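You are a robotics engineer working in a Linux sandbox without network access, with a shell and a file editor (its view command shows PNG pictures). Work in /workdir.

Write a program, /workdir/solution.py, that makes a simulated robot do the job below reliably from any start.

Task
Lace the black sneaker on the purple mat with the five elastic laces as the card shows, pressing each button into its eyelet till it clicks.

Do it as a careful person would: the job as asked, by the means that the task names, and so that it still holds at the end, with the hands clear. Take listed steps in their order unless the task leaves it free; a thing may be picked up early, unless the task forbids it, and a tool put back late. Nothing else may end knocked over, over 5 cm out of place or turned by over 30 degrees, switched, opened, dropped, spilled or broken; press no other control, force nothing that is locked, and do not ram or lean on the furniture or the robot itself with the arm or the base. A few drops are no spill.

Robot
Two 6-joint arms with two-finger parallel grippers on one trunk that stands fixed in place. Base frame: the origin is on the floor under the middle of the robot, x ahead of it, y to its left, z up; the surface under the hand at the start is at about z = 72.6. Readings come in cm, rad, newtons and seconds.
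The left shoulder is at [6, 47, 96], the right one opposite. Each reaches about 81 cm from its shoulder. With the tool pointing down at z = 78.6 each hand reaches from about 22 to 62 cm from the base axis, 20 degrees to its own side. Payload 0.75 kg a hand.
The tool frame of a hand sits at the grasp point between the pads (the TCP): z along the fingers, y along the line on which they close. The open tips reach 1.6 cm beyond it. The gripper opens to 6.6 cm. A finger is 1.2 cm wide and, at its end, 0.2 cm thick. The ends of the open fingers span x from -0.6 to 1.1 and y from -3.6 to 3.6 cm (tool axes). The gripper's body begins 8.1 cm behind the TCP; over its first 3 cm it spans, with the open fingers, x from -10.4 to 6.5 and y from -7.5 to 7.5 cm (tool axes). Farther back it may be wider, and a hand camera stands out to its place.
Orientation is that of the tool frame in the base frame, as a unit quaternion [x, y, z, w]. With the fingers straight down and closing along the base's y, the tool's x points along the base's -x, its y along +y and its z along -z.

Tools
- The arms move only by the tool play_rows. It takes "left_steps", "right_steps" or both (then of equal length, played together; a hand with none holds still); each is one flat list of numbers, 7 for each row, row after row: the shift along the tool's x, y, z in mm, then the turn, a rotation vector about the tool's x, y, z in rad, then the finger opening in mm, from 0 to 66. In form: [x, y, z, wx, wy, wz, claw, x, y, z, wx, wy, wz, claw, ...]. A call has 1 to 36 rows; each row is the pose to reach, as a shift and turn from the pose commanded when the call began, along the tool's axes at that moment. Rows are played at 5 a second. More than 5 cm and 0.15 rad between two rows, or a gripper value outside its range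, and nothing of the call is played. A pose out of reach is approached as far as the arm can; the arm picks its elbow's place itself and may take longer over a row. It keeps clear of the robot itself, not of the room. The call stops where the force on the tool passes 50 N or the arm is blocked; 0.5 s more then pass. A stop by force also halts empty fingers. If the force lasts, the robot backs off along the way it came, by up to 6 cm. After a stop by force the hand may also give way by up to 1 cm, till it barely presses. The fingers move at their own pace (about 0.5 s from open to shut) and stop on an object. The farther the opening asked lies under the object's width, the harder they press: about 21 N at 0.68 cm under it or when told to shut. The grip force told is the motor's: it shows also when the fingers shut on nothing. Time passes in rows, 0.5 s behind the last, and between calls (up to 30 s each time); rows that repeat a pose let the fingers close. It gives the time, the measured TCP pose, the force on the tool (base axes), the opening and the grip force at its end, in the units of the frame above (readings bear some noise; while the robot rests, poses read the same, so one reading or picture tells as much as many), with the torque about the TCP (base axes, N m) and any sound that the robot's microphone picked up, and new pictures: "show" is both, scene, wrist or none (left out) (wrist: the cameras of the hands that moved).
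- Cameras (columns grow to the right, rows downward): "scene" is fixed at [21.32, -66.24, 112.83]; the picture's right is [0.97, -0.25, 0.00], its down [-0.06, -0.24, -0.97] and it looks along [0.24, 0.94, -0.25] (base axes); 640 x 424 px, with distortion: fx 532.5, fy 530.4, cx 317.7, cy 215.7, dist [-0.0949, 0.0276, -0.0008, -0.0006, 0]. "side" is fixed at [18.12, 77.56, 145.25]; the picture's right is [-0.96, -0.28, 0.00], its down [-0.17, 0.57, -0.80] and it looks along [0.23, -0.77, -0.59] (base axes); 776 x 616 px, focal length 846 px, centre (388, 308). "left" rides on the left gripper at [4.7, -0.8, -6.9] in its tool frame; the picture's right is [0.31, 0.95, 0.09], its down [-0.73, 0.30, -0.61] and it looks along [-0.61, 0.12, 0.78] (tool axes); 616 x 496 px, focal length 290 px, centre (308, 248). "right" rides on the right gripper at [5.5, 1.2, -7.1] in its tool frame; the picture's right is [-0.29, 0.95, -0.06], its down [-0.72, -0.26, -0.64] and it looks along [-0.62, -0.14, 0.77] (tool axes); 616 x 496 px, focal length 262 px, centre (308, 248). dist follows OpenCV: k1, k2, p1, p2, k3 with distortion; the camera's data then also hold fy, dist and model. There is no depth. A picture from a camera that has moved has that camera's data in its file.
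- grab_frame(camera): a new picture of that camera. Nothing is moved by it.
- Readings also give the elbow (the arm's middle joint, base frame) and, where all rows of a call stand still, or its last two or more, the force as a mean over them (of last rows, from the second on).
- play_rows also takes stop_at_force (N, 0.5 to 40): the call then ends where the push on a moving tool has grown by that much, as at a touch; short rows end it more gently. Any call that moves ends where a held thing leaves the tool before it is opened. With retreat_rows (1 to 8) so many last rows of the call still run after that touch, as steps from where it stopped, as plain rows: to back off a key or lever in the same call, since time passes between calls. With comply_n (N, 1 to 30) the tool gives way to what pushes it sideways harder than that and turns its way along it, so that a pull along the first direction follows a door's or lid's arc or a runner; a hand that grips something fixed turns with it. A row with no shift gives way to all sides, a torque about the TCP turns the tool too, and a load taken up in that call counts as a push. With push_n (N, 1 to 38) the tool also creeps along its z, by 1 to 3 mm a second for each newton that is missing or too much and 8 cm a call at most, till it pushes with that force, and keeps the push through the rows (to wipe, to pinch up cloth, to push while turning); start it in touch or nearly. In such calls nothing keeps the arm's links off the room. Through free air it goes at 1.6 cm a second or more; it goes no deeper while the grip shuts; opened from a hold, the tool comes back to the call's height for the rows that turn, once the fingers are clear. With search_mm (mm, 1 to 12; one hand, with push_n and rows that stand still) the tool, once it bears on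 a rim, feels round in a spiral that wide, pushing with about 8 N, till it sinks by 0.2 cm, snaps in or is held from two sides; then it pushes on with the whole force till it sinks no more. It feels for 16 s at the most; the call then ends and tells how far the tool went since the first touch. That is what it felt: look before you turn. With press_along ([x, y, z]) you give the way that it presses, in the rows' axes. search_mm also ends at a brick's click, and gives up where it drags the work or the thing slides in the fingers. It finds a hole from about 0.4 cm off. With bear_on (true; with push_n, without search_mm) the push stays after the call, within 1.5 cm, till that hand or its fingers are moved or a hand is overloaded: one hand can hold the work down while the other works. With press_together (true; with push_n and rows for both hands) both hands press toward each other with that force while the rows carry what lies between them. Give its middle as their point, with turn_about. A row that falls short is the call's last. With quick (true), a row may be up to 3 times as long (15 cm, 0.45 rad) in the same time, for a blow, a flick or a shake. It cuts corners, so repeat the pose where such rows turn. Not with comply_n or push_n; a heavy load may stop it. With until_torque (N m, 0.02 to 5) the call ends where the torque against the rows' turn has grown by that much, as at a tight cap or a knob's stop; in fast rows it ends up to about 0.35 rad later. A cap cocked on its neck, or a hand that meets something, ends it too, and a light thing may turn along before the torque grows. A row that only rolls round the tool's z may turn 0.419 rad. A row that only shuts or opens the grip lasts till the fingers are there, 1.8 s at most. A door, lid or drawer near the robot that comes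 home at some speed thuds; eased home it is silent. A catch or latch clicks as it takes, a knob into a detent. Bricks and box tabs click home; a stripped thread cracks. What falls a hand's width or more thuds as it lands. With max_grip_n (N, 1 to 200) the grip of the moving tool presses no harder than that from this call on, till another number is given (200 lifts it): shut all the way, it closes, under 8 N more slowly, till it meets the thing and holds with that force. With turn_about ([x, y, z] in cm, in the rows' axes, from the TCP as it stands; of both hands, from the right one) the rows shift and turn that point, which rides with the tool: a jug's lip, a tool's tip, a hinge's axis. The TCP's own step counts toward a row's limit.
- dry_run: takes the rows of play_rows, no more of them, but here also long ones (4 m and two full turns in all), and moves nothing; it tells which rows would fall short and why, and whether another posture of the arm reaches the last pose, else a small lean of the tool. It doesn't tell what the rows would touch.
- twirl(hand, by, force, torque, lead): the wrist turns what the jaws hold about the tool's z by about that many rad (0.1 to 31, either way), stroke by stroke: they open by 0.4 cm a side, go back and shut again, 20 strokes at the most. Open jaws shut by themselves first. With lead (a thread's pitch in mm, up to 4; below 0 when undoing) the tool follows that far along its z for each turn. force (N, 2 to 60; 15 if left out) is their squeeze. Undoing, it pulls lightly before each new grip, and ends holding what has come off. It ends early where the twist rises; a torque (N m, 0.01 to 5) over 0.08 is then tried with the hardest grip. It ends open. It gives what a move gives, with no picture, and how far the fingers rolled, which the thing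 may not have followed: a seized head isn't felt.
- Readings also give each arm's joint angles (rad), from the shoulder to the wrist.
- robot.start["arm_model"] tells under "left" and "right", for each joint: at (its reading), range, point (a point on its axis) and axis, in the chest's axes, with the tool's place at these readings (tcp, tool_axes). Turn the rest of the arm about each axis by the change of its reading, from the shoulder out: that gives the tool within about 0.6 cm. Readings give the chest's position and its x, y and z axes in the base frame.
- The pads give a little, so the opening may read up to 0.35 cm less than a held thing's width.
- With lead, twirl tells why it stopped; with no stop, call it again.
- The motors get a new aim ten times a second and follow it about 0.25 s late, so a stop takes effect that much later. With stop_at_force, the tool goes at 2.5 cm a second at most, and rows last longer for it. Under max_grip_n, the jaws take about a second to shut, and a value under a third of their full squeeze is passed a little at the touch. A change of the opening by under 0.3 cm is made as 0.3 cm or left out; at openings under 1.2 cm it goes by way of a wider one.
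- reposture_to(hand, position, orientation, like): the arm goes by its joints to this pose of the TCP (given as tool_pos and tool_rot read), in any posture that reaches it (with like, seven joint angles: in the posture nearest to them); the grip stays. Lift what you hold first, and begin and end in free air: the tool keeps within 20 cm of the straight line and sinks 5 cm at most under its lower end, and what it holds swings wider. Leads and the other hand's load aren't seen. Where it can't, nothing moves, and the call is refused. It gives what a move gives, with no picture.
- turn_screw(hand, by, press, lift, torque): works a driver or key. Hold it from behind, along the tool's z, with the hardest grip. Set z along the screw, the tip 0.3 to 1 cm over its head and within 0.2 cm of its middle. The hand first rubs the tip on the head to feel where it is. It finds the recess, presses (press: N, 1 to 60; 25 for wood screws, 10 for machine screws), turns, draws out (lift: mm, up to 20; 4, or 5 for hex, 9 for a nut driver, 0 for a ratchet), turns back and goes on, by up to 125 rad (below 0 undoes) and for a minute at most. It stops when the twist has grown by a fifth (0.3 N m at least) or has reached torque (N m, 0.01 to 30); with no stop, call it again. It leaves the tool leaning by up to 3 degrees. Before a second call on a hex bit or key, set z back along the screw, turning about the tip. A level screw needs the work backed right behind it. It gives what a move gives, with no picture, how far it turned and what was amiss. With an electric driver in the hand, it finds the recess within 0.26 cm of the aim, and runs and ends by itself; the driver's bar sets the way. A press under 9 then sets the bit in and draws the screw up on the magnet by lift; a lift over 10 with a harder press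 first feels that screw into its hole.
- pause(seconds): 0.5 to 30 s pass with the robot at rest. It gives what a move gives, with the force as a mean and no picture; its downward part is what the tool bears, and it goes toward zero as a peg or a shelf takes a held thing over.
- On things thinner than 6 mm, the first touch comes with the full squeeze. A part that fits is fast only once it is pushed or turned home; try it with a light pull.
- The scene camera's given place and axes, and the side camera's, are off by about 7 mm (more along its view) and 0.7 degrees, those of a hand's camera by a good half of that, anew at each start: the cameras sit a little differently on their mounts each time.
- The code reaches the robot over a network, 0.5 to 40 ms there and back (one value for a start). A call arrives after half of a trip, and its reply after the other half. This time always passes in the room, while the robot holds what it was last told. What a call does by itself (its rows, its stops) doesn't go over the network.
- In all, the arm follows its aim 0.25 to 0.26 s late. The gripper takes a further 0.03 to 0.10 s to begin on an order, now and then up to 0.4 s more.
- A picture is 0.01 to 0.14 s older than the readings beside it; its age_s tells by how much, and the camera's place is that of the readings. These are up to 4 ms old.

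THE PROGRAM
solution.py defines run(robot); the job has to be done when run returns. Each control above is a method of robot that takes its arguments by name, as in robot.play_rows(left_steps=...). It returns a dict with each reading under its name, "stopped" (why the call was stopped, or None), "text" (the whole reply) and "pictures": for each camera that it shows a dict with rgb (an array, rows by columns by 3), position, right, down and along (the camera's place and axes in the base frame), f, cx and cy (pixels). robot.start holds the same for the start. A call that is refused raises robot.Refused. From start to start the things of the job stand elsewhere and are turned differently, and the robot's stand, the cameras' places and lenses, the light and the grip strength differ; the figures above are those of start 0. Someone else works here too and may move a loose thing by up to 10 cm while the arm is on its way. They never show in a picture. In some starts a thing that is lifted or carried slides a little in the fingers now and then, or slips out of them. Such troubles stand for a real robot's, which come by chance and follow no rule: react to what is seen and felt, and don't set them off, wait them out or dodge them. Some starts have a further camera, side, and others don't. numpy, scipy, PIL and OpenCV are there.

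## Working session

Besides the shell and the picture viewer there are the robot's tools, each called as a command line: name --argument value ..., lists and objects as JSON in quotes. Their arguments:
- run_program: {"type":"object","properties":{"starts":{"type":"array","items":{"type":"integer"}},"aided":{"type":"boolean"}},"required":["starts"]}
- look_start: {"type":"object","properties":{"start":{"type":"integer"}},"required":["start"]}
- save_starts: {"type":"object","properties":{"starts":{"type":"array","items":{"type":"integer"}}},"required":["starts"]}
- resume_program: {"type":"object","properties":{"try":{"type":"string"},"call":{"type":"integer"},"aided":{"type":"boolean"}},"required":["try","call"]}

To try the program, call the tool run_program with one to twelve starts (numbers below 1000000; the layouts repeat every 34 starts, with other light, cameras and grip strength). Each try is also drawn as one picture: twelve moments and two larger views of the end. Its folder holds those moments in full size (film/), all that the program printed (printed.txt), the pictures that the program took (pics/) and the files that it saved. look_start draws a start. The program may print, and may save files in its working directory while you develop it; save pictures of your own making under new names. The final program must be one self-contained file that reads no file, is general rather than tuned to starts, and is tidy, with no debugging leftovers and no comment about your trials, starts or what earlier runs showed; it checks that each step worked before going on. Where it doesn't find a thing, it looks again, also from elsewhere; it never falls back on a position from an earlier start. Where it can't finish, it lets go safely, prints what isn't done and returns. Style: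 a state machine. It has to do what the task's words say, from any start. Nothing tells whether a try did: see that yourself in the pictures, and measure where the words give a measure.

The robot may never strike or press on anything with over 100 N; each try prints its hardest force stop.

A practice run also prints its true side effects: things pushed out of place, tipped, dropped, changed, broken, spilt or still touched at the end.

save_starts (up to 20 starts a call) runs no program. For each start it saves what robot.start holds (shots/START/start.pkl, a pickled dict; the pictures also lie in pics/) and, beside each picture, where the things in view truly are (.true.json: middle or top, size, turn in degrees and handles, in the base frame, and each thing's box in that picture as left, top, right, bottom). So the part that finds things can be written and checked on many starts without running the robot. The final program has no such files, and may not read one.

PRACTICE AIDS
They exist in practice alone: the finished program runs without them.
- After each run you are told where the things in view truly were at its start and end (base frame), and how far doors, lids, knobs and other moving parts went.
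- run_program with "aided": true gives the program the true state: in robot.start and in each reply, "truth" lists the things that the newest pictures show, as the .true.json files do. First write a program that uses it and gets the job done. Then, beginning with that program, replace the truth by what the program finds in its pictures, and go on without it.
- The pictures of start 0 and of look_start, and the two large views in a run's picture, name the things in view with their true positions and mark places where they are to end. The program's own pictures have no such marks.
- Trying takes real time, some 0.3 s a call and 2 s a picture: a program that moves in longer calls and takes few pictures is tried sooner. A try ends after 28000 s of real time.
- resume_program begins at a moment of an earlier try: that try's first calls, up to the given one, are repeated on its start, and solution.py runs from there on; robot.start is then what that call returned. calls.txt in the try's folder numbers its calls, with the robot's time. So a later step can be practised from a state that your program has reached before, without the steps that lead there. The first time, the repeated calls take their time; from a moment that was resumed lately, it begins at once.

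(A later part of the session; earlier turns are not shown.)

```bash
cd /workdir && sed -n 1,420p src/60_job.py
```

```text
# ---------------------------------------------------------------- the job

# The card's pattern as (colour, left eyelet, right eyelet), from the heel down, so that the free eyelets stay in sight.
LACING = [('blue', 4, 8), ('blue', 3, 9), ('orange', 2, 6), ('orange', 1, 7), ('white', 0, 5)]

MEETING = np.array([39.0, 0.0, 113.0])
LEANS = (0.38, 0.5, 0.62)
WIDE = 6.6
MOST_SETBACKS = 20


class Job:
    """The state machine. Each state is a method that returns the next one."""

    def __init__(self, robot):
        self.rig = Rig(robot)
        self.left, self.right = self.rig.hands
        self.block, self.colours, self.taken = None, None, []
        self.laced = {}
        self.colour, self.eyelet = None, {}
        self.hand, self.seat = None, None
        self.mismatch = {}

    def run(self):
        state, setbacks = self.calibrate, 0
        while state:
            note('STATE', state.__name__)
            try:
                state = state()
            except (Setback, self.rig.robot.Refused) as setback:
                print(f'{state.__name__}: {setback}')
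                note('SETBACK', setback)
                setbacks += 1
                state = self.recover if setbacks < MOST_SETBACKS else self.give_up if setbacks < MOST_SETBACKS + 3 else None

    # -- states

    def calibrate(self):
        """Find how each camera sits on its hand, from the open fingers in front of light ground."""
        rig, left, right = self.rig, self.left, self.right
        views = {hand: [hand.view] for hand in rig.hands}
        rig.swing_both({left: lookout(left, [40, 20, 99]), right: lookout(right, [41, 16, 98])}, look=True)
        for hand in rig.hands:
            for place in ([36, 30, 98], [38, 48, 92], [42, 34, 88], None):
                views[hand].append(hand.view)
                hand.camera_fix, support = find_camera_fix(views[hand])
                note('camera', hand.name, carry(inverse(hand.camera_fix), NIP) - NIP, support)
                if support > 0.8 or place is None:
                    break
                rig.swing(hand, stance(hand, place, 0.5, 0.1), look=True)
        return self.survey

    def survey(self):
        """Find the shoe from above."""
        hand = self.right
        self.park(self.left)
        for place in ([41, 16, 98], [38, 6, 100], [38, 26, 100], [47, 12, 100]):
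            self.rig.swing(hand, lookout(hand, place), look=True)
            fit = find_shoe(hand.view, frame(None, [place[0] + 2, 10 - place[1], 78]), self.laced, 14, 0.7)
            note('shoe', fit.pose[:3, 3], fit.seen, fit.lead)
            if len(fit.seen) >= 6 and fit.lead > 0.8:
                self.left.shoe = hand.shoe = level(fit.pose)
                self.park(hand)
                return self.choose
        raise Setback('the shoe is not in sight')

    def choose(self):
        for colour, a, b in LACING:
            if a not in self.laced or b not in self.laced:
                self.colour, self.eyelet = colour, {self.left: a, self.right: b}
                return self.locate_block if self.block is None else self.pick
        return self.inspect

    def locate_block(self):
        """Find the block from above, and which lace lies in which of its slots."""
        hand = self.left
        for place in ([40, 20, 99], [40, 10, 99], [40, 32, 99], [48, 20, 99]):
            self.rig.swing(hand, lookout(hand, place), look=True)
            middle = np.array([place[0] + 3, place[1] - 10, hand.shoe[2, 3] - 3.3])
            pose, score, colours = search_block(hand.view, middle, 22, self.slots(), np.arange(-1.5, 1.55, 0.1))
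            colours = self.colours or colours
            fit = fit_block([hand.view], pose, colours, self.taken, [1, 1, 1.5, 0.06, 0.06, 0.1])
            note('block', score, colours, fit.pose[:3, 3], fit.support)
            if len(fit.seen) >= 6 and sorted(colours) == sorted(colour for colour, _, _ in LACING):
                self.block, self.colours = level(fit.pose), colours
                return self.pick
        raise Setback('the laces are not in sight')

    def pick(self):
        """The left hand takes the lace by its left button and draws it off the block."""
        rig, hand = self.rig, self.left
        slot = next((k for k, c in enumerate(self.colours) if c == self.colour and k not in self.taken), None)
        if slot is None:
            return self.give_up
        button, grip = self.plan_pick(slot)

        def tool(height):
            return self.block @ lifted(button, height) @ inverse(grip)

        hand.opening = WIDE
        heads = [stand(k, colour, end)[:3, 3] for k, colour in enumerate(self.colours) for end in (1, -1)]
        shift = vantage({hand: tool(4)}, carry(self.block, heads))
        rig.swing(hand, posture_near(hand, shifted(tool(4), shift)), look=True)
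        self.find_block()
        if miss(hand, shifted(tool(4), shift)) > 3.5:
            return self.pick
        hand.opening = 2.6
        rig.swing(hand, posture_near(hand, tool(3), 0.05), look=True)
        self.track_block(slot, 0.5)
        for height in (1.3, 0.4, 0, 0, 0):
            rig.nudge(hand, tool(height), look=True)
            self.track_block(slot, 0.25)
            note('pick', height, carry(inverse(tool(0)) @ hand.pose, NIP) - NIP)
            if miss(hand, tool(0)) < 0.17:
                break
        if miss(hand, tool(0)) > 0.4:
            raise Setback('the fingers do not get to the button')
        self.grasp(hand, self.block @ button)
        across, up = -2 * button[1, 3] * self.block[:3, 1], self.block[:3, 2]
        self.taken.append(slot)
        rig.go(hand, *[shifted(hand.pose, a * across + b * up) for a, b in ((0, 1.3), (0.3, 2.8), (0.8, 4.2), (0.8, 7))], pace=1.0)
        return self.offer

    def offer(self):
        """The hand that has the lace holds it up, so that its free button hangs in the other hand's reach."""
        giver = self.holders(1)[0]
        place = carry(giver.pose, NIP)
        if place[2] < 95:
            self.rig.swing(giver, stance(giver, [min(place[0], 45), giver.side * place[1] + 3, 95], 1.0, 0.6))
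        self.rig.swing(giver, stance(giver, MEETING + 0.92 * SPAN[self.colour] * UP, 1.1, 0.9, -UP))
        return self.catch

    def catch(self):
        """The free hand takes the hanging button from below."""
        rig, giver = self.rig, self.holders(1)[0]
        taker = rig.other(giver)
        grip = grip_frame(min(LEANS, key=lambda lean: self.lean_cost(taker, lean)))
        below = carry(giver.pose, NIP) - 0.92 * SPAN[self.colour] * UP
        reach = 1.0 if taker in self.mismatch else 2.8
        button = frame(axes_along(UP, [0.17, taker.side, 0]), below + self.mismatch.pop(taker, 0))

        def tool(distance):
            return button @ inverse(shifted(grip, distance * np.array([0.3, 0, 0.95])))

        taker.opening = WIDE
        rig.swing(taker, posture_near(taker, tool(5), 0.1), look=True)
        taker.opening = 2.4
        for distance in (2.0, 0.7, 0, 0, 0, None):
            fit = fit_hanging(taker.view, self.colour, button, reach)
            note('hang', fit.pose[:3, 3] - button[:3, 3], carry(inverse(taker.pose), fit.pose[:3, 3]) - grip[:3, 3], fit.support)
            if fit.support.max() < 0.6:
                raise Setback('the hanging button is not in sight')
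            button, reach = frame(button[:3, :3], fit.pose[:3, 3]), 0.6
            if distance is None or miss(taker, tool(0)) < 0.16:
                break
            rig.nudge(taker, tool(distance), look=True)
        self.grasp(taker, button)
        self.mismatch[taker] = button[:3, 3] - below
        rig.swing_both({giver: stance(giver, [38, 1.3, 112], 1.1, 0.7), taker: stance(taker, [39, 1.7, 109.3], 2.0, 1.5)})
        rig.swing_both({hand: stance(hand, [37, 2.2, 103], 1.35, 0.7) for hand in rig.hands})
        return self.carry

    def carry(self):
        """Both hands look at the shoe, then bring the left button over its eyelet."""
        rig, left, right = self.rig, *self.holders(2)
        retreats = [[-3, 0, 5], [-2, 6, 8], [-2, -6, 8], [4, 0, 8], [0, 0, 2], [0, 0, 12]]
        retreat = np.zeros(3)
        for _ in range(8):
            tools = self.plan_hover()
            shift = vantage(tools, carry(left.shoe, EYELETS))
            rig.swing_both({hand: posture_near(hand, shifted(tool, shift + retreat), 0.1) for hand, tool in tools.items()}, look=True)
            if all([self.identify_shoe(hand) for hand in rig.hands]):
                if max(miss(hand, shifted(tool, shift)) for hand, tool in self.plan_hover().items()) < 3.5:
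                    break
                retreat = np.zeros(3)
            else:
                retreat = retreats[0]
                retreats = retreats[1:] + retreats[:1]
        else:
            raise Setback('the eyelets are not in sight')
        tools = {hand: inverse(hand.shoe) @ tool for hand, tool in self.plan_hover().items()}
        for part in (0.4, 0):
            rig.swing_both({hand: posture_near(hand, shifted(hand.shoe @ tool, part * shift), 0.05) for hand, tool in tools.items()}, look=True)
            for hand in rig.hands:
                self.follow_shoe(hand)
        note('carry', shift, left.q, right.q, room_between(left.pose, right.pose))
        self.hand = left
        return self.press

    def turn_in(self):
        """The hand with the second button turns it over its eyelet."""
        rig, hand = self.rig, self.holders(1)[0]
        self.hand, self.seat = hand, seat_for(hand, hand.held, hand.shoe, self.eyelet[hand], self.laced)[1]
        for part in (0.5, 1):
            path = swing_path(hand.chain, hand.q, posture_near(hand, hand.shoe @ lifted(self.seat, 2.6) @ inverse(hand.held), 0.05))
            rig.move({hand: path[:1 + int(part * len(path))]}, look=True)
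            self.follow_shoe(hand)
        return self.press

    def press(self):
        """Set the stud into the eyelet and push till it clicks; where it meets the rim, try beside."""
        misses, self.rig.clicked = [], False
        while len(misses) < 9:
            aim = likeliest_hole(misses)
            landing = self.set_stud(aim)
            for patience in (14, np.inf):
                if self.push_home(aim, patience):
                    note('CLICK', self.eyelet[self.hand], len(misses))
                    self.laced[self.eyelet[self.hand]] = self.colour
                    return self.let_go
                if self.comes_free():
                    break
            else:
                return self.stamp
            misses.append(landing)
        raise Setback('the button does not click')

    def stamp(self):
        """A button that sticks half way in its eyelet is pressed home with the shut fingertips."""
        rig, hand = self.rig, self.hand
        k = self.eyelet[hand]
        self.release(hand)
        self.laced[k], rig.clicked = self.colour, False
        for height, opening in ((2.2, 2.0), (2.2, 0.0), (1.6, 0.0), (1.2, 0.0), (0.9, 0.0)):
            hand.opening = opening
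            top = carry(hand.shoe @ seat(k), [0, 0, -height])
            rig.nudge(hand, shifted(hand.pose, top - carry(hand.pose, CORNER)), CORNER, rest=3, look=True, free=height > 1.5)
            self.sight_shoe(hand)
        axis = (hand.shoe @ seat(k))[:3, 2]
        for force in pushes(axis, hand.pose[:3, 1]):
            rig.bear(hand, CORNER, 0.1 * axis, force)
            self.sight_shoe(hand)
            corner = carry(inverse(hand.shoe @ seat(k)) @ hand.pose, CORNER)
            note('stamp', corner, hand.force)
            if rig.clicked:
                return self.let_go
            if np.linalg.norm(corner[:2]) > 0.7 or corner[2] > 0:
                break
        del self.laced[k]
        raise Setback('the button does not click')

    def let_go(self):
        rig, hand = self.rig, self.hand
        self.release(hand)
        clear = shifted(hand.pose, -2.5 * (hand.shoe @ seat(self.eyelet[hand]))[:3, 2])
        rig.go(hand, clear, clear @ frame(None, [0, 0, -6]), pace=1.2)
        self.park(hand)
        return self.choose if rig.other(hand).held is None else self.turn_in

    def inspect(self):
        """Look whether all buttons sit in the shoe."""
        hand, seen = self.right, set()
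        middle = carry(hand.shoe, EYELETS.mean(axis=0))
        for shift in ([-1, 0, 10], [-5, 3, 9], [-5, -3, 9]):
            hand.opening = WIDE
            self.rig.swing(hand, posture_near(hand, pointing(middle + shift, 0, 0.1, [-1, 0, 0])), look=True)
            seen |= set(find_shoe(hand.view, hand.shoe, self.laced, 4, 0.2).seen)
            note('inspect', seen)
            if seen >= set(self.laced):
                break
        unseen = sorted(set(self.laced) - seen)
        print('All ten buttons have clicked' + (f'; those in eyelets {unseen} could not be made out.' if unseen else ' and are seen in their eyelets.'))
        return self.finish

    def finish(self):
        for hand in self.rig.hands:
            self.park(hand)

    def recover(self):
        """Get clear, and go on from what the hands hold."""
        rig = self.rig
        for hand in rig.hands:
            if hand.held is None or not hand.holds():
                hand.held = None
                rig.grip(hand, max(hand.opening, 2.0))
                self.withdraw(hand)
        holders = [hand for hand in rig.hands if hand.held is not None]
        seated = [k for k in self.eyelet.values() if k in self.laced]
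        for hand in holders:
            rig.go(hand, shifted(hand.pose, UP))
        if self.left.shoe is None:
            return self.survey
        if len(holders) == 2:
            return self.carry
        if holders:
            return self.turn_in if seated else self.offer
        if len(self.laced) == 2 * len(self.taken):
            self.block = None
            return self.choose
        return self.give_up

    def give_up(self):
        print('Not done:', ', '.join(f'the {colour} lace from eyelet {a} to {b}' for colour, a, b in LACING if {a, b} - set(self.laced)))
        return None

    # -- moves

    def park(self, hand):
        hand.opening = WIDE
        self.rig.swing(hand, stance(hand, [35, 24, 100], 0.8, 0.4))

    def withdraw(self, hand):
        back = hand.pose @ frame(None, [0, 0, -5])
        self.rig.go(hand, back, shifted(back, max(0, 90 - back[2, 3]) * UP))
        self.park(hand)

    def holders(self, count):
        """The hands that have a button, which must be so many."""
        hands = [hand for hand in self.rig.hands if hand.held is not None and hand.holds()]
        if len(hands) != count:
            raise Setback('a button has left the fingers')
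        return hands

    def grasp(self, hand, button):
        """Shut the fingers on the button at this pose."""
        self.rig.grip(hand, 0.0, look=True)
        if not hand.holds():
            raise Setback('the fingers have missed the button')
        hand.held, hand.sightings = squared(inverse(hand.pose) @ button), []
        note('grasped', hand.name, hand.gap, hand.held[:3, 3], np.degrees(spin_of(hand.held[:3, :3])))
        self.track_held(hand)
        hand.sightings = []

    def release(self, hand):
        """Ease off the push without any pull at the button, and open."""
        self.rig.grip(hand, 0.0, lean=0.7, rest=1)
        if hand.held is not None:
            hand.held = None
            self.rig.grip(hand, 2.0, lean=0.5)

    def steer(self, side, depth, **options):
        """Put the stud's end so far beside the middle of the eyelet and so deep under its rim, and look where it has got."""
        hand = self.hand
        shift = (hand.shoe @ seat(self.eyelet[hand]))[:3, :3] @ np.r_[side, depth - STUD_LENGTH]
        self.rig.nudge(hand, shifted(hand.shoe @ self.seat @ inverse(hand.held), shift), carry(hand.held, STUD_END), look=True, **options)
        if depth < -0.25:
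            self.track_held(hand)
        return self.sight_stud()

    def slope(self):
        """How far the line of sight to the stud's end runs across the eyelet for each cm of depth."""
        hand = self.hand
        eye = carry(inverse(seat(self.eyelet[hand])) @ self.seat @ inverse(hand.held), hand.view.in_hand().eye) - STUD_END
        return 0.85 * eye[:2] / eye[2]

    def set_stud(self, aim):
        """Lower the stud along the line of sight, on which it meets the hole at whatever distance that lies.

        Gives where the stud's end is seen on the eyelet's face.
        """
        slope = self.slope()
        self.steer(aim - 0.45 * slope, -0.8)
        for _ in range(3):
            tip = self.steer(aim - 0.3 * slope, -0.3)
            note('aim', aim, tip[:2] - tip[2] * slope, tip)
            if np.linalg.norm(tip[:2] - tip[2] * slope - aim) < 0.15:
                break
        for step in range(6):
            depth = tip[2]
            stride = np.clip(-depth, 0.13, 0.25)
            tip = self.steer(aim + np.clip(depth + 0.6 * stride, -0.35, 0.2) * slope, depth + stride, free=False)
            landing = tip[:2] - min(tip[2], 0.2) * slope
            note('touch', landing, tip, self.hand.force)
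            if tip[2] > 0.15 or tip[2] > -0.1 and step and (np.linalg.norm(landing - aim) < 0.1 or tip[2] - depth < 0.03):
                break
        return landing

    def push_home(self, aim, patience):
        """Push ever harder till the button clicks. From the force patience on, give up where the stud has not sunk."""
        rig, hand = self.rig, self.hand
        axes, depths = (hand.shoe @ seat(self.eyelet[hand]))[:3, :3], []
        tip, axis = self.sight_stud(), (hand.pose @ hand.held)[:3, 2]
        middle = aim + np.clip(tip[2], 0, 0.15) * self.slope()
        least_jut = min(jut(hand.held) - 0.2, -0.1)
        for force in pushes(axis, hand.pose[:3, 1]):
            if rig.clicked:
                break
            centring = axes[:, :2] @ np.clip(middle - tip[:2], -0.25, 0.25) * (5 + 0.5 * np.linalg.norm(force))
            rig.bear(hand, carry(hand.held, STUD_END), 0.1 * axis, force + centring)
            hand.sightings = []
            tip, (held, sight) = self.sight_stud(), fit_held([hand.view], self.colour, hand.held, 0.5, 0)
            note(f'push{np.linalg.norm(force):.0f}', tip, hand.force, jut(held), sight)
            depths.append(tip[2] + jut(held) - jut(hand.held) if sight > 0.3 and jut(hand.held) - jut(held) > 0.1 else tip[2])
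            if np.linalg.norm(tip[:2] - middle) > 0.5 or tip[2] > STUD_LENGTH + 0.45 or np.linalg.norm(hand.force) > 43:
                break
            if sight > 0.3 and jut(held) < least_jut:
                break
            if np.linalg.norm(force) > patience - 1 and depths[-1] - depths[0] < 0.02 * len(depths) and depths[-1] < 0.4:
                break
        return rig.clicked

    def comes_free(self):
        """Lift gently: whether the stud leaves the shoe, as it does from the rim, or sticks in its eyelet."""
        hand = self.hand
        depth, height = self.sight_stud()[2], carry(hand.pose, NIP)[2]
        for force in (1, 3, 5, 7, 9):
            self.rig.bear(hand, carry(hand.held, STUD_END), 0.25 * UP, force * UP)
            rise = depth - self.sight_stud()[2]
            note('lift', force, rise, carry(hand.pose, NIP)[2] - height, hand.force)
            if rise > 0.3:
                self.track_held(hand)
                return True
            if carry(hand.pose, NIP)[2] - height > 0.7 + 2 * max(rise, 0):
                break
        return False

    # -- plans

    def lean_cost(self, hand, lean):
        """How ill a button that leans so in the fingers suits the hand's eyelet."""
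        try:
            return seat_for(hand, grip_frame(lean), hand.shoe, self.eyelet[hand], self.laced)[0] + ((lean - LEANS[0]) / 0.15) ** 2
        except Setback:
            return 100 - lean

    def plan_pick(self, slot):
        """The button's pose in the block's frame, turned as the hand best takes it, and its pose in the fingers."""
        hand, choices = self.left, []
        for lean in LEANS:
            grip, later = grip_frame(lean), self.lean_cost(hand, lean)
```

```bash
cd /workdir && sed -n 420,545p src/60_job.py
```

```text
            grip, later = grip_frame(lean), self.lean_cost(hand, lean)
            for yaw in np.arange(0, 2 * np.pi, 0.2):
                button = stand(slot, self.colour, 1) @ frame(about_z(yaw))
                tool = self.block @ lifted(button, 1.5) @ inverse(grip)
                away = angle_between((self.block @ button)[:2, 0], (hand.chain.shoulder - tool[:3, 3])[:2])
                choices.append((later + away ** 2 + (self.block @ button)[0, 0], tool, (button, grip)))
        return best_posture(hand, choices)[2]

    def plan_hover(self):
        """The tool poses with the left button over its eyelet and the right one waiting beside."""
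        left, right = self.rig.hands
        self.seat = seat_for(left, left.held, left.shoe, self.eyelet[left], self.laced)[1]
        wait = waiting_pose(right, self.eyelet[right], self.colour, self.seat @ inverse(left.held), self.seat)
        return {left: left.shoe @ lifted(self.seat, 2.2) @ inverse(left.held), right: right.shoe @ wait}

    # -- looks

    def slots(self):
        if self.colours is None:
            return [list(SPAN)] * len(SLOTS)
        return [[None if k in self.taken else colour] for k, colour in enumerate(self.colours)]

    def find_block(self):
        view = self.left.view
        pose = search_block(view, self.block[:3, 3], 5, self.slots(), azimuth_of(self.block) + np.arange(-0.2, 0.21, 0.1))[0]
        fits = [fit_block([view], guess, self.colours, self.taken, [1, 1, 1.5, 0.06, 0.06, 0.1]) for guess in (pose, self.block)]
        fit = max(fits, key=lambda f: f.support.sum())
        note('find block', fit.pose[:3, 3] - self.block[:3, 3], np.degrees(spin_of(fit.pose[:3, :3])), fit.support)
        if len(fit.seen) < 4:
            raise Setback('the block is not where it was')
        self.block = fit.pose

    def track_block(self, slot, loose):
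        fit = fit_block([self.left.view], self.block, self.colours, self.taken, [loose + 0.05] * 3 + [0.015, 0.015, 0.02])
        note('  block', fit.pose[:3, 3] - self.block[:3, 3], fit.support)
        if (slot, 1) not in fit.seen and len(fit.seen) < 2:
            raise Setback('the button is not where it was')
        self.block = fit.pose

    def screened(self, hand):
        """The hand's picture, told what hides the shoe in it: its own button and the other hand."""
        other = self.rig.other(hand)
        middles = carry(inverse(hand.pose) @ other.pose, BALLS[:, :3])
        hand.view.screens = list(zip(middles, 0.8 * BALLS[:, 3]))
        if hand.held is not None:
            hand.view.screens += [(carry(hand.held, [0, 0, z]), radius) for z, radius in ((0, 0.82), (1.1, 0.27))]
        return hand.view

    def identify_shoe(self, hand):
        """Whether the hand's picture shows beyond doubt which eyelet is which."""
        self.track_held(hand)
        for reach, turn in ((4, 0.2), (13, 0.6)):
            fit = find_shoe(self.screened(hand), level(hand.shoe), self.laced, reach, turn)
            note('identify', hand.name, reach, offset(hand.shoe, fit.pose), fit.seen, fit.missed, fit.score, fit.lead)
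            if len(fit.seen) >= 4 and fit.score > 1.2 and fit.lead > 0.9:
                other = self.rig.other(hand)
                hand.shoe = fit.pose
                if shoe_gap(hand.shoe, other.shoe) > 4:
                    other.shoe = hand.shoe
                return True
        return False

    def follow_shoe(self, hand):
        """Find the shoe again after a move of some centimetres."""
        self.track_held(hand)
        fit = find_shoe(self.screened(hand), hand.shoe, self.laced, 1.4, 0)
        note('follow', hand.name, offset(hand.shoe @ seat(self.eyelet[hand]), fit.pose @ seat(self.eyelet[hand])), fit.seen, fit.missed, fit.score, fit.lead)
        if not fit.seen or len(fit.missed) > len(fit.seen):
            raise Setback('the shoe is not where it was')
        hand.shoe = fit.pose

    def sight_shoe(self, hand):
        """Follow the shoe through a short move."""
        k = self.eyelet[hand]
        fit = fit_shoe([self.screened(hand)], hand.shoe, self.laced, [0.2] * 3 + [0.015] * 3, 0.2)
        if len(fit.missed) > len(fit.seen):
            fit = find_shoe(hand.view, hand.shoe, self.laced, 1.4, 0)
        note('  shoe', hand.name, offset(hand.shoe @ seat(k), fit.pose @ seat(k)), fit.seen, fit.missed)
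        if fit.seen:
            hand.shoe = fit.pose
        elif k in fit.missed and not self.rig.clicked:
            raise Setback('the eyelet is not where it was')

    def sight_stud(self):
        """Where the stud's end is: beside the middle of its eyelet, and how deep under the rim."""
        hand = self.hand
        if not hand.holds() and not self.rig.clicked:
            raise Setback('the button has left the fingers')
        self.sight_shoe(hand)
        return carry(inverse(hand.shoe @ seat(self.eyelet[hand])) @ hand.pose @ hand.held, STUD_END) - [0, 0, HEAD_HALF]

    def track_held(self, hand):
        """Follow the button in the fingers by its last pictures."""
        hand.sightings = hand.sightings[-2:] + [hand.view]
        held, sight = fit_held(hand.sightings, self.colour, hand.held, 0.5, 0.4 * (len(hand.sightings) > 1))
        note('  held', hand.name, hand.gap, held[:3, 3], np.degrees(spin_of(held[:3, :3]))[1], carry(held, STUD_END), sight)
        if sight > 0.25:
            hand.held = held


def lookout(hand, place):
    """A posture from which the hand's camera looks down and inward."""
    return stance(hand, place, 1.57, 0.15, [0, 1, 0])


def miss(hand, tool):
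    return np.linalg.norm(carry(tool, NIP) - carry(hand.pose, NIP))


def azimuth_of(pose):
    return np.arctan2(pose[1, 0], pose[0, 0])


def level(pose):
    return frame(about_z(azimuth_of(pose)), pose[:3, 3])


def squared(held):
    """The pose that a button takes when the pads shut on it."""
    return frame(about_y(np.arctan2(held[0, 2], held[2, 2])), held[:3, 3] * [1, 0, 1])


def run(robot):
    Job(robot).run()
```

```bash
cd /workdir && cat src/30_vision.py
```

```text
# ---------------------------------------------------------------- shapes

def turned(profile, count=24):
    """Points of a body that is round about z, from (radius, height) pairs."""
    a = np.linspace(0, 2 * np.pi, count, endpoint=False)
    return np.array([[r * np.cos(t), r * np.sin(t), z] for r, z in profile for t in a])


def finger_corners(gap, side, length):
    """The wedge at a finger's end, in the tool frame."""
    return np.array([[x, side * (gap / 2 + y), TIP_Z - back] for back in (0, length)
                     for x in (-0.08 - 0.36 * back, 0.91 + 0.20 * back) for y in (0.097 * back, 0.16 + 0.44 * back)])


TIP_X, TIP_Z = 0.415, 1.48

# A button's frame sits in the middle of its head; z points along the stud.
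HEAD_RADIUS, HEAD_HALF, STUD_LENGTH = 0.55, 0.6, 0.7
STUD_END = np.array([0, 0, HEAD_HALF + STUD_LENGTH])
STUD = turned([(0.21, 0.6), (0.21, 1.17), (0.11, 1.3)], 16)
HEAD = turned([(0.36, -0.60), (0.49, -0.545), (0.55, -0.41), (0.55, 0.6)], 32)

# Middles and outward axes of the eyelets' faces: the left row from the toe up, then the right row.
# The shoe's frame has x toward the heel and z up.
EYELETS = np.array([[-5.447, 2.115, 1.998], [-3.605, 2.312, 2.538], [-1.673, 2.427, 3.146], [0.160, 2.479, 3.701],
                    [2.157, 2.587, 4.135], [-5.411, -1.896, 1.979], [-3.475, -2.086, 2.544], [-1.692, -2.200, 3.077],
                    [0.133, -2.250, 3.585], [2.127, -2.314, 4.024]])
EYELET_AXES = unit([[-0.180, 0.136, 0.974], [-0.176, 0.192, 0.965], [-0.153, 0.296, 0.943], [-0.128, 0.445, 0.886],
                    [-0.110, 0.553, 0.826], [-0.157, -0.175, 0.972], [-0.147, -0.258, 0.955], [-0.118, -0.376, 0.919],
                    [-0.086, -0.553, 0.828], [-0.104, -0.645, 0.757]])
HOLE = turned([(0.265, HEAD_HALF)])

# The block's frame lies in the middle of its buttons' heads, with x along its row of slots and z up.
SLOTS = 3.5 * np.arange(-2, 3)
SPAN = {'white': 4.2, 'orange': 5.1, 'blue': 5.43}

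# Mixes of red, green and blue in which a button is brighter than whatever lies around it.
TINTS = {'blue': [-1.0, 0.7, 0.3], 'orange': [1.0, -0.2, -0.8], 'redder than wood': [1.0, -1.2, -0.2]}
ON_WOOD = {'blue': 'blue', 'orange': 'redder than wood', 'white': 'white'}
IN_AIR = {'blue': ['blue', 'any'], 'orange': ['orange', 'any'], 'white': ['any']}


# ---------------------------------------------------------------- pictures

def behind(eye, points, middle, radius):
    """Which points a ball hides from the eye."""
    along = unit(points - eye) @ (middle - eye)
    return (along > 0) & (along < np.linalg.norm(points - eye, axis=-1)) & (np.sum((middle - eye) ** 2) - along ** 2 < radius ** 2)


class View:
    """A hand camera's picture, placed by the arm's readings."""

    def __init__(self, picture, hand):
        self.rgb = picture['rgb']
        self.f, self.centre = picture['f'], np.array([picture['cx'], picture['cy']])
        self.gap = hand.gap
        axes = Rotation.from_matrix(np.column_stack([picture['right'], picture['down'], picture['along']])).as_matrix()
        self.mount = inverse(hand.pose) @ frame(axes, picture['position'])
        self.layers, self.screens = {}, []
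        self.place(hand.pose, hand.camera_fix)

    def place(self, tool, camera_fix):
        self.tool, self.camera_fix = tool, camera_fix
        self.pose = tool @ camera_fix @ self.mount
        self.eye = self.pose[:3, 3]
        return self

    def in_hand(self, camera_fix=None):
        """The same picture, placed in the tool's frame."""
        return copy.copy(self).place(np.eye(4), self.camera_fix if camera_fix is None else camera_fix)

    def layer(self, name):
        if name not in self.layers:
            rgb = self.rgb.astype(np.float32)
            if name in TINTS:
                image = rgb @ np.float32(TINTS[name])
            elif name in (0, 1, 2):
                image = rgb[..., name]
            else:
                image = rgb.min(axis=2) if name == 'white' else -rgb.max(axis=2) if name == 'dark' else -rgb.mean(axis=2)
            self.layers[name] = cv2.GaussianBlur(image, (0, 0), 0.7)
        return self.layers[name]

    def depth(self, points):
        return (np.asarray(points) - self.eye) @ self.pose[:3, 2]

    def project(self, points):
        p = (np.asarray(points) - self.eye) @ self.pose[:3, :3]
        return p[..., :2] / np.maximum(p[..., 2:], 0.5) * self.f + self.centre

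    def ray(self, uv):
        uv = (np.asarray(uv, float) - self.centre) / self.f
        return unit(np.concatenate([uv, np.ones_like(uv[..., :1])], axis=-1) @ self.pose[:3, :3].T)

    def at_height(self, uv, z):
        ray = self.ray(uv)
        return self.eye + ray * ((z - self.eye[2]) / np.minimum(ray[..., 2], -0.05))[..., None]

    def sample(self, name, uv, outside=None):
        mode = {'mode': 'nearest'} if outside is None else {'cval': outside}
        return map_coordinates(self.layer(name), [uv[..., 1], uv[..., 0]], order=1, **mode)

    def fall(self, name, inner, outer):
        """By how much a layer falls from inner to outer; 'any' counts every change of colour."""
        if name == 'any':
            return np.sqrt(sum(self.fall(channel, inner, outer) ** 2 for channel in range(3)) / 2)
        return self.sample(name, inner) - self.sample(name, outer)

    def inside(self, points, margin=3):
        uv = self.project(points)
        size = np.array(self.rgb.shape[1::-1])
        return (self.depth(points) > 2) & np.all((uv > margin) & (uv < size - 1 - margin), axis=-1)

    def clear(self, points, margin=0.06):
        """Which points are in the picture and not behind the hand's own fingers or the screens (balls in the tool frame)."""
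        back = inverse(self.tool)
        eye, ends = carry(back, self.eye), carry(back, points)
        seen = self.inside(points)
        for side in (-1, 1):
            walls = np.array([[0, 0, 1], [1, 0, 0.20], [-1, 0, 0.36], [0, -side, -0.097], [0, side, 0.44]])
            limits = walls @ [0, side * self.gap / 2, TIP_Z] + np.array([0, 0.91, 0.08, 0, 0.16]) + margin
            rate = (ends - eye) @ walls.T
            part = (limits - walls @ eye) / np.where(abs(rate) < 1e-9, 1e-9, rate)
            enter = np.where(rate < 0, part, 0).max(axis=-1)
            leave = np.where(rate >= 0, part, 1).min(axis=-1)
            seen &= enter >= np.minimum(leave, 1)
        for middle, radius in self.screens:
            seen &= ~behind(eye, ends, middle, radius)
        return seen

    def outline(self, points, spacing=2.5):
        """Points along the outline of a convex body, and the outward directions there in the picture."""
        uv = self.project(points)
        hull = cv2.convexHull(uv.astype(np.float32), returnPoints=False).ravel()
        hull = np.r_[hull, hull[0]]
        edges = np.diff(uv[hull], axis=0)
        run = np.r_[0, np.cumsum(np.linalg.norm(edges, axis=1) + 1e-9)]
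        count = int(np.clip(run[-1] / spacing, 12, 160))
        at = (np.arange(count) + 0.5) / count * run[-1]
        k = np.searchsorted(run, at) - 1
        part = ((at - run[k]) / np.diff(run)[k])[:, None]
        depth = self.depth(points)[:, None]
        part = part * depth[hull[k]] / (part * depth[hull[k]] + (1 - part) * depth[hull[k + 1]])
        rim = points[hull[k]] + part * (points[hull[k + 1]] - points[hull[k]])
        normals = unit(edges[k][:, ::-1] * [1, -1] + 1e-9)
        return rim, normals * np.sign(((self.project(rim) - uv.mean(axis=0)) * normals).sum(axis=1))[:, None]

    def edges(self, name, uv, normals, reach):
        """Along each normal, where the layer falls most steeply, and by how much."""
        along = np.arange(-reach - 1, reach + 1.01, 0.25)
        line = uv[:, None] + along[:, None] * normals[:, None]
        fall = self.fall(name, line[:, :-8], line[:, 8:])
        best = fall.argmax(axis=1)
        k = np.clip(best, 1, fall.shape[1] - 2)
        a, b, c = (fall[np.arange(len(uv)), k + i] for i in (-1, 0, 1))
        place = along[k + 4] + 0.125 * np.clip((a - c) / np.minimum(a - 2 * b + c, -1e-6), -1, 1)
        return place, np.where(best == k, b, 0.0)


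class Fit:
    """A pose fitted to outlines, with its information matrix and how well each part was seen."""

    def __init__(self, pose, information, support, counts):
        self.pose, self.information, self.support, self.counts = pose, information, support, counts


def fit_outlines(parts, guess, sigma, reaches, expected=None, mask=None):
    """Move a rigid body till its outlines lie on the edges in the pictures.

    parts: (view, layer, points of a convex part in the body's frame); sigma: how far the body may
    lie from expected, along and about its own axes; mask(view, points): which points can be seen.
    """
    pose, expected = guess, guess if expected is None else expected
    prior = np.diag(1 / np.asarray(sigma, float) ** 2)
    for reach in reaches:
        information, support, counts = prior.copy(), [], []
        error = inverse(pose) @ expected
        pull = prior @ np.r_[error[:3, 3], spin_of(error[:3, :3])]
        for view, layer, points in parts:
            rim, normals = view.outline(carry(pose, points))
            seen = view.clear(rim) if mask is None else mask(view, rim)
            rim, normals = rim[seen], normals[seen]
            counts.append(len(rim))
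            if len(rim) < 4:
                support.append(0.0)
                continue
            uv = view.project(rim)
            place, fall = view.edges(layer, uv, normals, reach)
            good = fall > np.clip(0.25 * np.percentile(fall, 75), 4, 14)
            weight = good / (1 + (place / (0.3 * reach)) ** 2) / 0.6 ** 2
            support.append(float(np.mean(good & (abs(place) < 1.0))))
            slope = np.column_stack([((view.project(rim + 0.01 * axis) - uv) * normals).sum(axis=1) / 0.01
                                     for axis in pose[:3, :3].T])
            jac = np.hstack([slope, np.cross(carry(inverse(pose), rim), slope)])
            information += (jac.T * weight) @ jac
            pull += (jac.T * weight) @ place
        step = np.linalg.solve(information, pull)
        pose = pose @ frame(spin(step[3:]), step[:3])
    return Fit(pose, information, np.array(support), np.array(counts))


def find_camera_fix(views):
    """From pictures of the open fingers: how the camera truly sits on the hand, and how well that fits."""
    views = [view.in_hand(np.eye(4)) for view in views]
    eye = views[0].eye
    start = frame(None, eye)
    parts = [(view, 'dark', finger_corners(view.gap, side, 3.2) - eye) for view in views for side in (-1, 1)]
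    axes = axes_along([TIP_X, 0, TIP_Z] - eye)
    ticks = np.arange(-1.3, 1.31, 0.1)
    across = np.array(list(itertools.product(ticks, ticks))) @ axes[:, :2].T
    found = []
    for depth in np.arange(-2.0, 2.01, 0.2):
        total = np.zeros(len(across))
        for view, layer, points in parts:
            rim, normals = view.outline(points + eye + depth * axes[:, 2], 5.0)
            keep = rim[:, 2] - depth * axes[2, 2] > TIP_Z - 2.4
            uv = view.project(rim[keep] + across[:, None])
            fall = view.fall(layer, uv - 2.5 * normals[keep], uv + 2.5 * normals[keep])
            total += np.tanh(fall / 50).mean(axis=1)
        found.append((total.max(), shifted(start, depth * axes[:, 2] + across[total.argmax()])))
    fits = []
    for _, pose in sorted(found, key=lambda f: -f[0])[:6]:
        def near_tip(view, points, lift=pose[2, 3] - eye[2]):
            return view.inside(points) & (points[..., 2] - lift > TIP_Z - 2.4)
        fits.append(fit_outlines(parts, pose, [0.6] * 3 + [0.007] * 3, (4, 3, 2, 2, 2), start, near_tip))
    fit = max(fits, key=lambda f: f.support.mean())
    return inverse(fit.pose @ inverse(start)), min(fit.support[0::2].max(), fit.support[1::2].max())
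```

```bash
cd /workdir && cat src/40_find.py
```

```text
# ---------------------------------------------------------------- finding things

# How a band on the block differs from the wood beside it, in log red, green and blue.
BAND_ON_WOOD = {'white': [0.07, 0.27, 0.55], 'orange': [0.02, -0.33, -0.9], 'blue': [-1.05, -0.3, 0.45]}


def search_block(view, middle, radius, slots, azimuths, cell=0.175):
    """Where the block lies around middle: its frame, the match from 0 to 1 and the colour in each slot.

    slots: for each slot the colours that it may hold, with None for an empty one.
    """
    ticks = np.arange(-radius - 10, radius + 10, cell)
    ground = middle + np.stack(np.meshgrid(ticks, ticks, [0.0]), axis=-1)[:, :, 0]
    uv = view.project(ground).astype(np.float32)
    plan = cv2.remap(np.log(view.rgb.astype(np.float32) + 12), uv[..., 0], uv[..., 1], cv2.INTER_LINEAR)
    plan[~view.clear(ground)] = 0
    bright = np.log(np.percentile(view.rgb[..., 0], 90) + 12)
    length, flank, half = round(4.2 / cell), round(1.4 / cell), (len(ticks) - 1) / 2
    within = np.hypot(ticks, ticks[:, None]) < radius
    best = (-1.0, None, None)
    for azimuth in azimuths:
        turn = cv2.getRotationMatrix2D((half, half), np.degrees(azimuth), 1)
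        strips = cv2.blur(cv2.warpAffine(plan, turn, plan.shape[:2]), (2, length))
        red, green, blue = np.moveaxis(strips, -1, 0)
        not_wood = (4 * np.maximum(0.3 - (red - blue), 0) + 4 * np.maximum(0.1 - (green - blue), 0)
                    + 2 * np.maximum(bright - 0.6 - red, 0))
        match = {}
        for colour in set().union(*slots):
            sides = []
            for way in (flank, -flank):
                change = strips - np.roll(strips, way, axis=1)
                if colour is None:
                    value = 0.45 - np.linalg.norm(change, axis=-1)
                else:
                    sign = np.float32(BAND_ON_WOOD[colour])
                    part = change @ sign / (sign @ sign)
                    value = np.minimum(part, 1) - np.linalg.norm(change - part[..., None] * sign, axis=-1) / np.linalg.norm(sign)
                sides.append(value - np.roll(not_wood, way, axis=1))
            match[colour] = cv2.blur(cv2.dilate(np.maximum(np.minimum(*sides), 0), np.ones((1, 5))), (3, 1))
        values = [np.array([np.roll(match[c], -round(x / cell), axis=1) for c in colours]) for x, colours in zip(SLOTS, slots)]
        total = sum(v.max(axis=0) for v in values) * within / len(slots)
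        row, column = np.unravel_index(total.argmax(), total.shape)
        if total[row, column] > best[0]:
            spot = middle + np.r_[(cv2.invertAffineTransform(turn) @ [column, row, 1] - half) * cell, 0]
            best = (total[row, column], frame(about_z(azimuth), spot),
                    [colours[v[:, row, column].argmax()] for v, colours in zip(values, slots)])
    return best[1], best[0], best[2]


def stand(slot, colour, end):
    """The frame of a button in the block, in the block's frame; end is 1 on the left and -1 on the right."""
    return frame(axes_along(-UP, [0, 1, 0]), [SLOTS[slot], end * SPAN[colour] / 2, 0])


def fit_block(views, guess, colours, taken, sigma):
    """The pose of the block from the outlines of its buttons and holes; also which of them were seen well."""
    marks = [(view, slot, end) for view in views for slot in range(len(SLOTS)) for end in (1, -1)]
    parts = [(view, 'hole' if slot in taken else ON_WOOD[colours[slot]],
              carry(stand(slot, colours[slot], end), HOLE if slot in taken else HEAD)) for view, slot, end in marks]
    depth = np.median(np.maximum(views[-1].depth(carry(guess, SLOTS[:, None] * [1, 0, 0])), 8))
    reaches = np.maximum(np.array([0.25, 0.18, 0.12, 0.08, 0, 0]) * views[-1].f / depth, [3, 3, 3, 2, 2, 2])
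    starts = [guess, climb(outline_score(parts, guess, 0.25), guess, np.minimum(sigma, [0.6, 0.6, 0.9, 0.035, 0.035, 0.06]))]
    fit = max((fit_outlines(parts, pose, sigma, reaches, guess) for pose in starts), key=lambda f: f.support.sum())
    fit.seen = [(slot, end) for (view, slot, end), support in zip(marks, fit.support) if view is views[-1] and support > 0.5]
    return fit


def climb(score, pose, sigma, rounds=5, count=400):
    """Search near pose for the best score, by ever closer random tries along and about its axes."""
    random = np.random.default_rng(0)
    sigma = np.asarray(sigma, float)
    mean, spread = np.zeros(6), sigma
    for _ in range(rounds):
        tries = mean + spread * random.standard_normal((count, 6))
        poses = np.tile(np.eye(4), (count, 1, 1))
        poses[:, :3, :3], poses[:, :3, 3] = spin(tries[:, 3:]), tries[:, :3]
        values = score(pose @ poses) - 0.004 * ((tries / sigma) ** 2).sum(axis=1)
        best = tries[np.argsort(-values)[:count // 20]]
        mean, spread = best.mean(axis=0), 1.2 * best.std(axis=0) + 0.03 * sigma
    return pose @ frame(spin(mean[3:]), mean[:3])


def outline_score(parts, pose, width, mask=None):
    """A function that tells for poses near pose how well the parts' outlines lie on edges."""
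    rims = []
    for view, layer, points in parts:
        rim, normals = view.outline(carry(pose, points), 4.0)
        seen = view.clear(rim) if mask is None else mask(view, rim)
        pixels = max(1.2, width * view.f / view.depth(rim).mean())
        rims.append((view, layer, carry(inverse(pose), rim[seen]), pixels * normals[seen]))
    count = max(1, sum(len(r[2]) for r in rims))

    def score(poses):
        total = np.zeros(len(poses))
        for view, layer, rim, outward in rims:
            uv = view.project(carry_all(poses, rim))
            total += np.tanh(view.fall(layer, uv - outward, uv + outward) / (25 if layer == 'any' else 60)).sum(axis=1)
        return total / count
    return score


def find_rings(view):
    """Places in the picture of dark discs inside a bright rim."""
    grey = cv2.resize(view.rgb.min(axis=2), None, fx=2, fy=2, interpolation=cv2.INTER_CUBIC)
    grey = cv2.GaussianBlur(grey, (0, 0), 0.8)
    seen = []
    for level in np.geomspace(30, 230, 18):
        contours, tree = cv2.findContours((grey > level).astype(np.uint8), cv2.RETR_CCOMP, cv2.CHAIN_APPROX_NONE)
        for k, contour in enumerate(contours):
            if tree[0, k, 3] >= 0 and 8 <= len(contour) <= 200:
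                m = cv2.moments(contour)
                box = np.sqrt(max(m['mu20'] * m['mu02'] - m['mu11'] ** 2, 0))
                if m['m00'] > 6 and m['m00'] ** 2 > 0.96 * 4 * np.pi * box > 5 * (m['mu20'] + m['mu02']):
                    seen.append([m['m10'] / m['m00'] / 2 - 0.25, m['m01'] / m['m00'] / 2 - 0.25])
    seen = np.reshape(seen, (-1, 2))
    return seen[(np.linalg.norm(seen[:, None] - seen, axis=-1) < 1.2).sum(axis=1) >= 3]


def seat(k):
    """The frame of a button that sits in eyelet k, in the shoe's frame; its x points to the toe."""
    return frame(axes_along(-EYELET_AXES[k], [-1, 0, 0]), EYELETS[k] + HEAD_HALF * EYELET_AXES[k])


def shoe_marks(view, pose, laced):
    """The eyelets that face the camera and the buttons in the shoe, as (eyelet, layer, points)."""
    marks, eye = [], carry(inverse(pose), view.eye)
    for k in range(len(EYELETS)):
        facing = unit(eye - EYELETS[k]) @ EYELET_AXES[k]
        if k not in laced and any(behind(eye, EYELETS[k], seat(n)[:3, 3], 0.7) for n in laced):
            continue
        if k in laced and facing > 0:
            marks.append((k, laced[k], carry(seat(k), HEAD)))
        elif facing > 0.3:
            marks.append((k, 'hole', carry(seat(k), HOLE)))
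    return marks


def search_shoe(view, guess, laced, reach, turn):
    """Poses of the shoe near guess at which its eyelets and buttons meet rings and colours."""
    scale = view.f / max(view.depth(carry(guess, EYELETS)).mean(), 8.0)
    free = np.full(view.rgb.shape[:2], 255, np.uint8)
    rings = np.round(find_rings(view)).astype(int).clip(0, np.array(free.shape[::-1]) - 1)
    free[rings[:, 1], rings[:, 0]] = 0
    view.layers['ring'] = np.exp(-(cv2.distanceTransform(free, cv2.DIST_L2, 5) / (0.45 * scale)) ** 2)
    for colour in set(laced.values()):
        tinted = np.clip(view.layer(colour) / 25 - (4 if colour == 'white' else 0.6), 0, 1)
        view.layers['spot ' + colour] = (cv2.GaussianBlur(tinted, (0, 0), 0.3 * scale)
                                         - 0.7 * cv2.GaussianBlur(tinted, (0, 0), 1.0 * scale)) * 1.5
    spots = [('spot ' + laced[k], seat(k)[:3, 3]) if k in laced else ('ring', EYELETS[k]) for k in range(len(EYELETS))]

    def score(poses):
        return sum(view.sample(layer, view.project(carry_all(poses, point[None])), 0.0)[:, 0] for layer, point in spots) / len(spots)

    ticks = np.arange(-reach, reach + 0.01, 0.45)
    shifts = np.array(list(itertools.product(ticks, ticks, (-1.0, 0, 1.0) if reach > 3 else (0,))))
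    middle = frame(None, EYELETS.mean(axis=0))
    found = []
    for angle in np.arange(-turn, turn + 0.001, 0.1):
        poses = np.tile(guess @ middle @ frame(about_z(angle)) @ inverse(middle), (len(shifts), 1, 1))
        poses[:, :3, 3] += shifts
        values = score(poses)
        found += [(values[k], poses[k]) for k in np.argsort(-values)[:12]]
    picks = []
    for _, pose in sorted(found, key=lambda f: -f[0]):
        apart = [np.linalg.norm(view.project(carry(pose, EYELETS)) - view.project(carry(p, EYELETS)), axis=1).mean() for p in picks]
        if len(picks) < 4 and min(apart, default=np.inf) > scale:
            picks.append(pose)
    return [climb(lambda poses: score(poses @ inverse(middle)), pose @ middle, [0.4, 0.4, 0.8, 0.03, 0.03, 0.05]) @ inverse(middle)
            for pose in picks]


def fit_shoe(views, guess, laced, sigma, loose=0.15):
    """The pose of the shoe from the outlines of its eyelets and buttons; also which of them were seen well."""
    middle = frame(None, EYELETS.mean(axis=0))
    marks = [(view, *mark) for view in views for mark in shoe_marks(view, guess, laced)]
    parts = [(view, layer, points - middle[:3, 3]) for view, _, layer, points in marks]
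    pose = guess @ middle
    if loose:
        pose = climb(outline_score(parts, pose, 0.12), pose, np.minimum(sigma, loose * np.array([1, 1, 1.5, 0.1, 0.1, 0.1])))
    fit = fit_outlines(parts, pose, sigma, (2.5, 2, 1.5, 1.5), guess @ middle)
    fit.pose = fit.pose @ inverse(middle)
    fit.seen = sorted({k for (view, k, _, _), support in zip(marks, fit.support) if view is views[-1] and support > 0.6})
    fit.missed = sorted({k for (_, k, _, _), support, count in zip(marks, fit.support, fit.counts) if count >= 10 and support < 0.35})
    fit.score = np.sum((fit.support - 0.45) * np.minimum(fit.counts / 12, 1) * (fit.counts >= 4))
    return fit


def find_shoe(view, guess, laced, reach, turn):
    """The best fit of the shoe near guess; its lead tells how much better it is than any that takes one eyelet for another."""
    def fit_at(pose):
        fit = fit_shoe([view], pose, laced, min(1.0, reach / 3) * np.array([1, 1, 1, 0.08, 0.08, 0.1]))
        fit.score -= 0.5 * (shoe_gap(fit.pose, guess) / reach) ** 2
        return fit

    fits = [fit_at(pose) for pose in [guess, *search_shoe(view, guess, laced, reach, turn)]]
    best = max(fits, key=lambda fit: fit.score)
    row = (EYELETS[4] - EYELETS[0] + EYELETS[9] - EYELETS[5]) / 8
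    fits += [fit_at(best.pose @ frame(None, shift)) for shift in (row, -row)]
    best = max(fits, key=lambda fit: fit.score)
    spots = view.project(carry(best.pose, EYELETS))
    pitch = np.linalg.norm(spots[4] - spots[0]) / 4
    rivals = [fit.score for fit in fits if np.median(np.linalg.norm(view.project(carry(fit.pose, EYELETS)) - spots, axis=1)) > pitch / 2]
    best.lead = best.score - max(rivals, default=0)
    return best


def shoe_gap(a, b):
    """How far the eyelets lie apart at two poses of the shoe."""
    return np.linalg.norm(carry(a, EYELETS) - carry(b, EYELETS), axis=1).mean()


def scan(view, score, pose, reach, step, depths, count):
    """The best poses, each apart from the others, among shifts of pose across and along the line of sight."""
    axes = axes_along(pose[:3, 3] - view.eye)
    ticks = np.arange(-reach, reach + 0.001, step)
    shifts = np.array(list(itertools.product(ticks, ticks, depths)))
    poses = np.tile(pose, (len(shifts), 1, 1))
    poses[:, :3, 3] += shifts @ axes.T
    values, best = score(poses) - 0.05 * (shifts[:, :2] ** 2).sum(axis=1) / reach ** 2, []
    while len(best) < count and values.max() > -np.inf:
        best.append(values.argmax())
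        values[np.linalg.norm(shifts[:, :2] - shifts[best[-1], :2], axis=1) < 0.3] = -np.inf
    return poses[best]


def fit_hanging(view, colour, guess, reach):
    """The pose of a button that hangs on its band with the stud up."""
    parts = [(view, layer, HEAD) for layer in IN_AIR[colour]]
    poses = scan(view, outline_score(parts[:1], guess, 0.15), guess, reach, 0.1, reach * np.array([-0.5, 0, 0.5]), 6)
    fits = [fit_outlines(parts, pose, [1, 1, 1, 0.05, 0.05, 0.01], (4, 3, 2, 2, 1.5)) for pose in poses]
    return max(fits, key=lambda fit: fit.support.mean() - 0.1 * np.sum((fit.pose[:3, 3] - guess[:3, 3]) ** 2) / reach ** 2)


def fit_held(views, colour, guess, slide, swivel):
    """The pose in the tool frame of a button between the fingers, which may have slid and swivelled so far from guess.

    Also gives how well its head is seen. The button keeps its place from picture to picture, the ground behind it does not.
    """
    views = [view.in_hand() for view in views]
    last = views[-1]
    last.gap, last.screens = 2 * HEAD_RADIUS, []
    way = unit(unit(np.cross([0, 1, 0], guess[:3, 3] - last.eye)) + guess[:3, 2])
    slips = np.array(list(itertools.product(np.arange(-slide, slide + 0.001, 0.025), (-0.06, -0.03, 0, 0.03, 0.06))))
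    shifts = slips[:, :1] * way + (slips[:, 1:] - guess[1, 3]) * [0, 1, 0]

    def evidence(rim, normals, layer, scale):
        uv = last.project(rim + shifts[:, None])
        return np.mean([np.tanh(view.fall(layer, uv - 1.2 * normals, uv + 1.2 * normals) / scale) for view in views], axis=0)

    found = []
    for angle in np.arange(-swivel, swivel + 0.001, 0.05):
        pose = guess @ frame(about_y(angle))
        rim, normals = last.outline(carry(pose, HEAD))
        seen = last.clear(rim)
        head = np.mean([evidence(rim[seen], normals[seen], layer, 60) for layer in IN_AIR[colour]], axis=0).sum(axis=1) / max(seen.sum(), 1)
        cover = cv2.convexHull(last.project(carry(pose, 1.1 * HEAD)).astype(np.float32))
        rim, normals = last.outline(carry(pose, STUD), 1.5)
        seen = last.clear(rim) & [cv2.pointPolygonTest(cover, (float(u), float(v)), False) < 0 for u, v in last.project(rim)]
        stud = (evidence(rim[seen], normals[seen], 'any', 30) - 0.35).sum(axis=1) * 0.02
        score = head + stud - 0.12 * abs(slips[:, 0]) - 0.3 * abs(angle)
        best = score.argmax()
        found.append((score[best], shifted(pose, shifts[best]), head[best]))
    return max(found, key=lambda f: f[0])[1:]
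```

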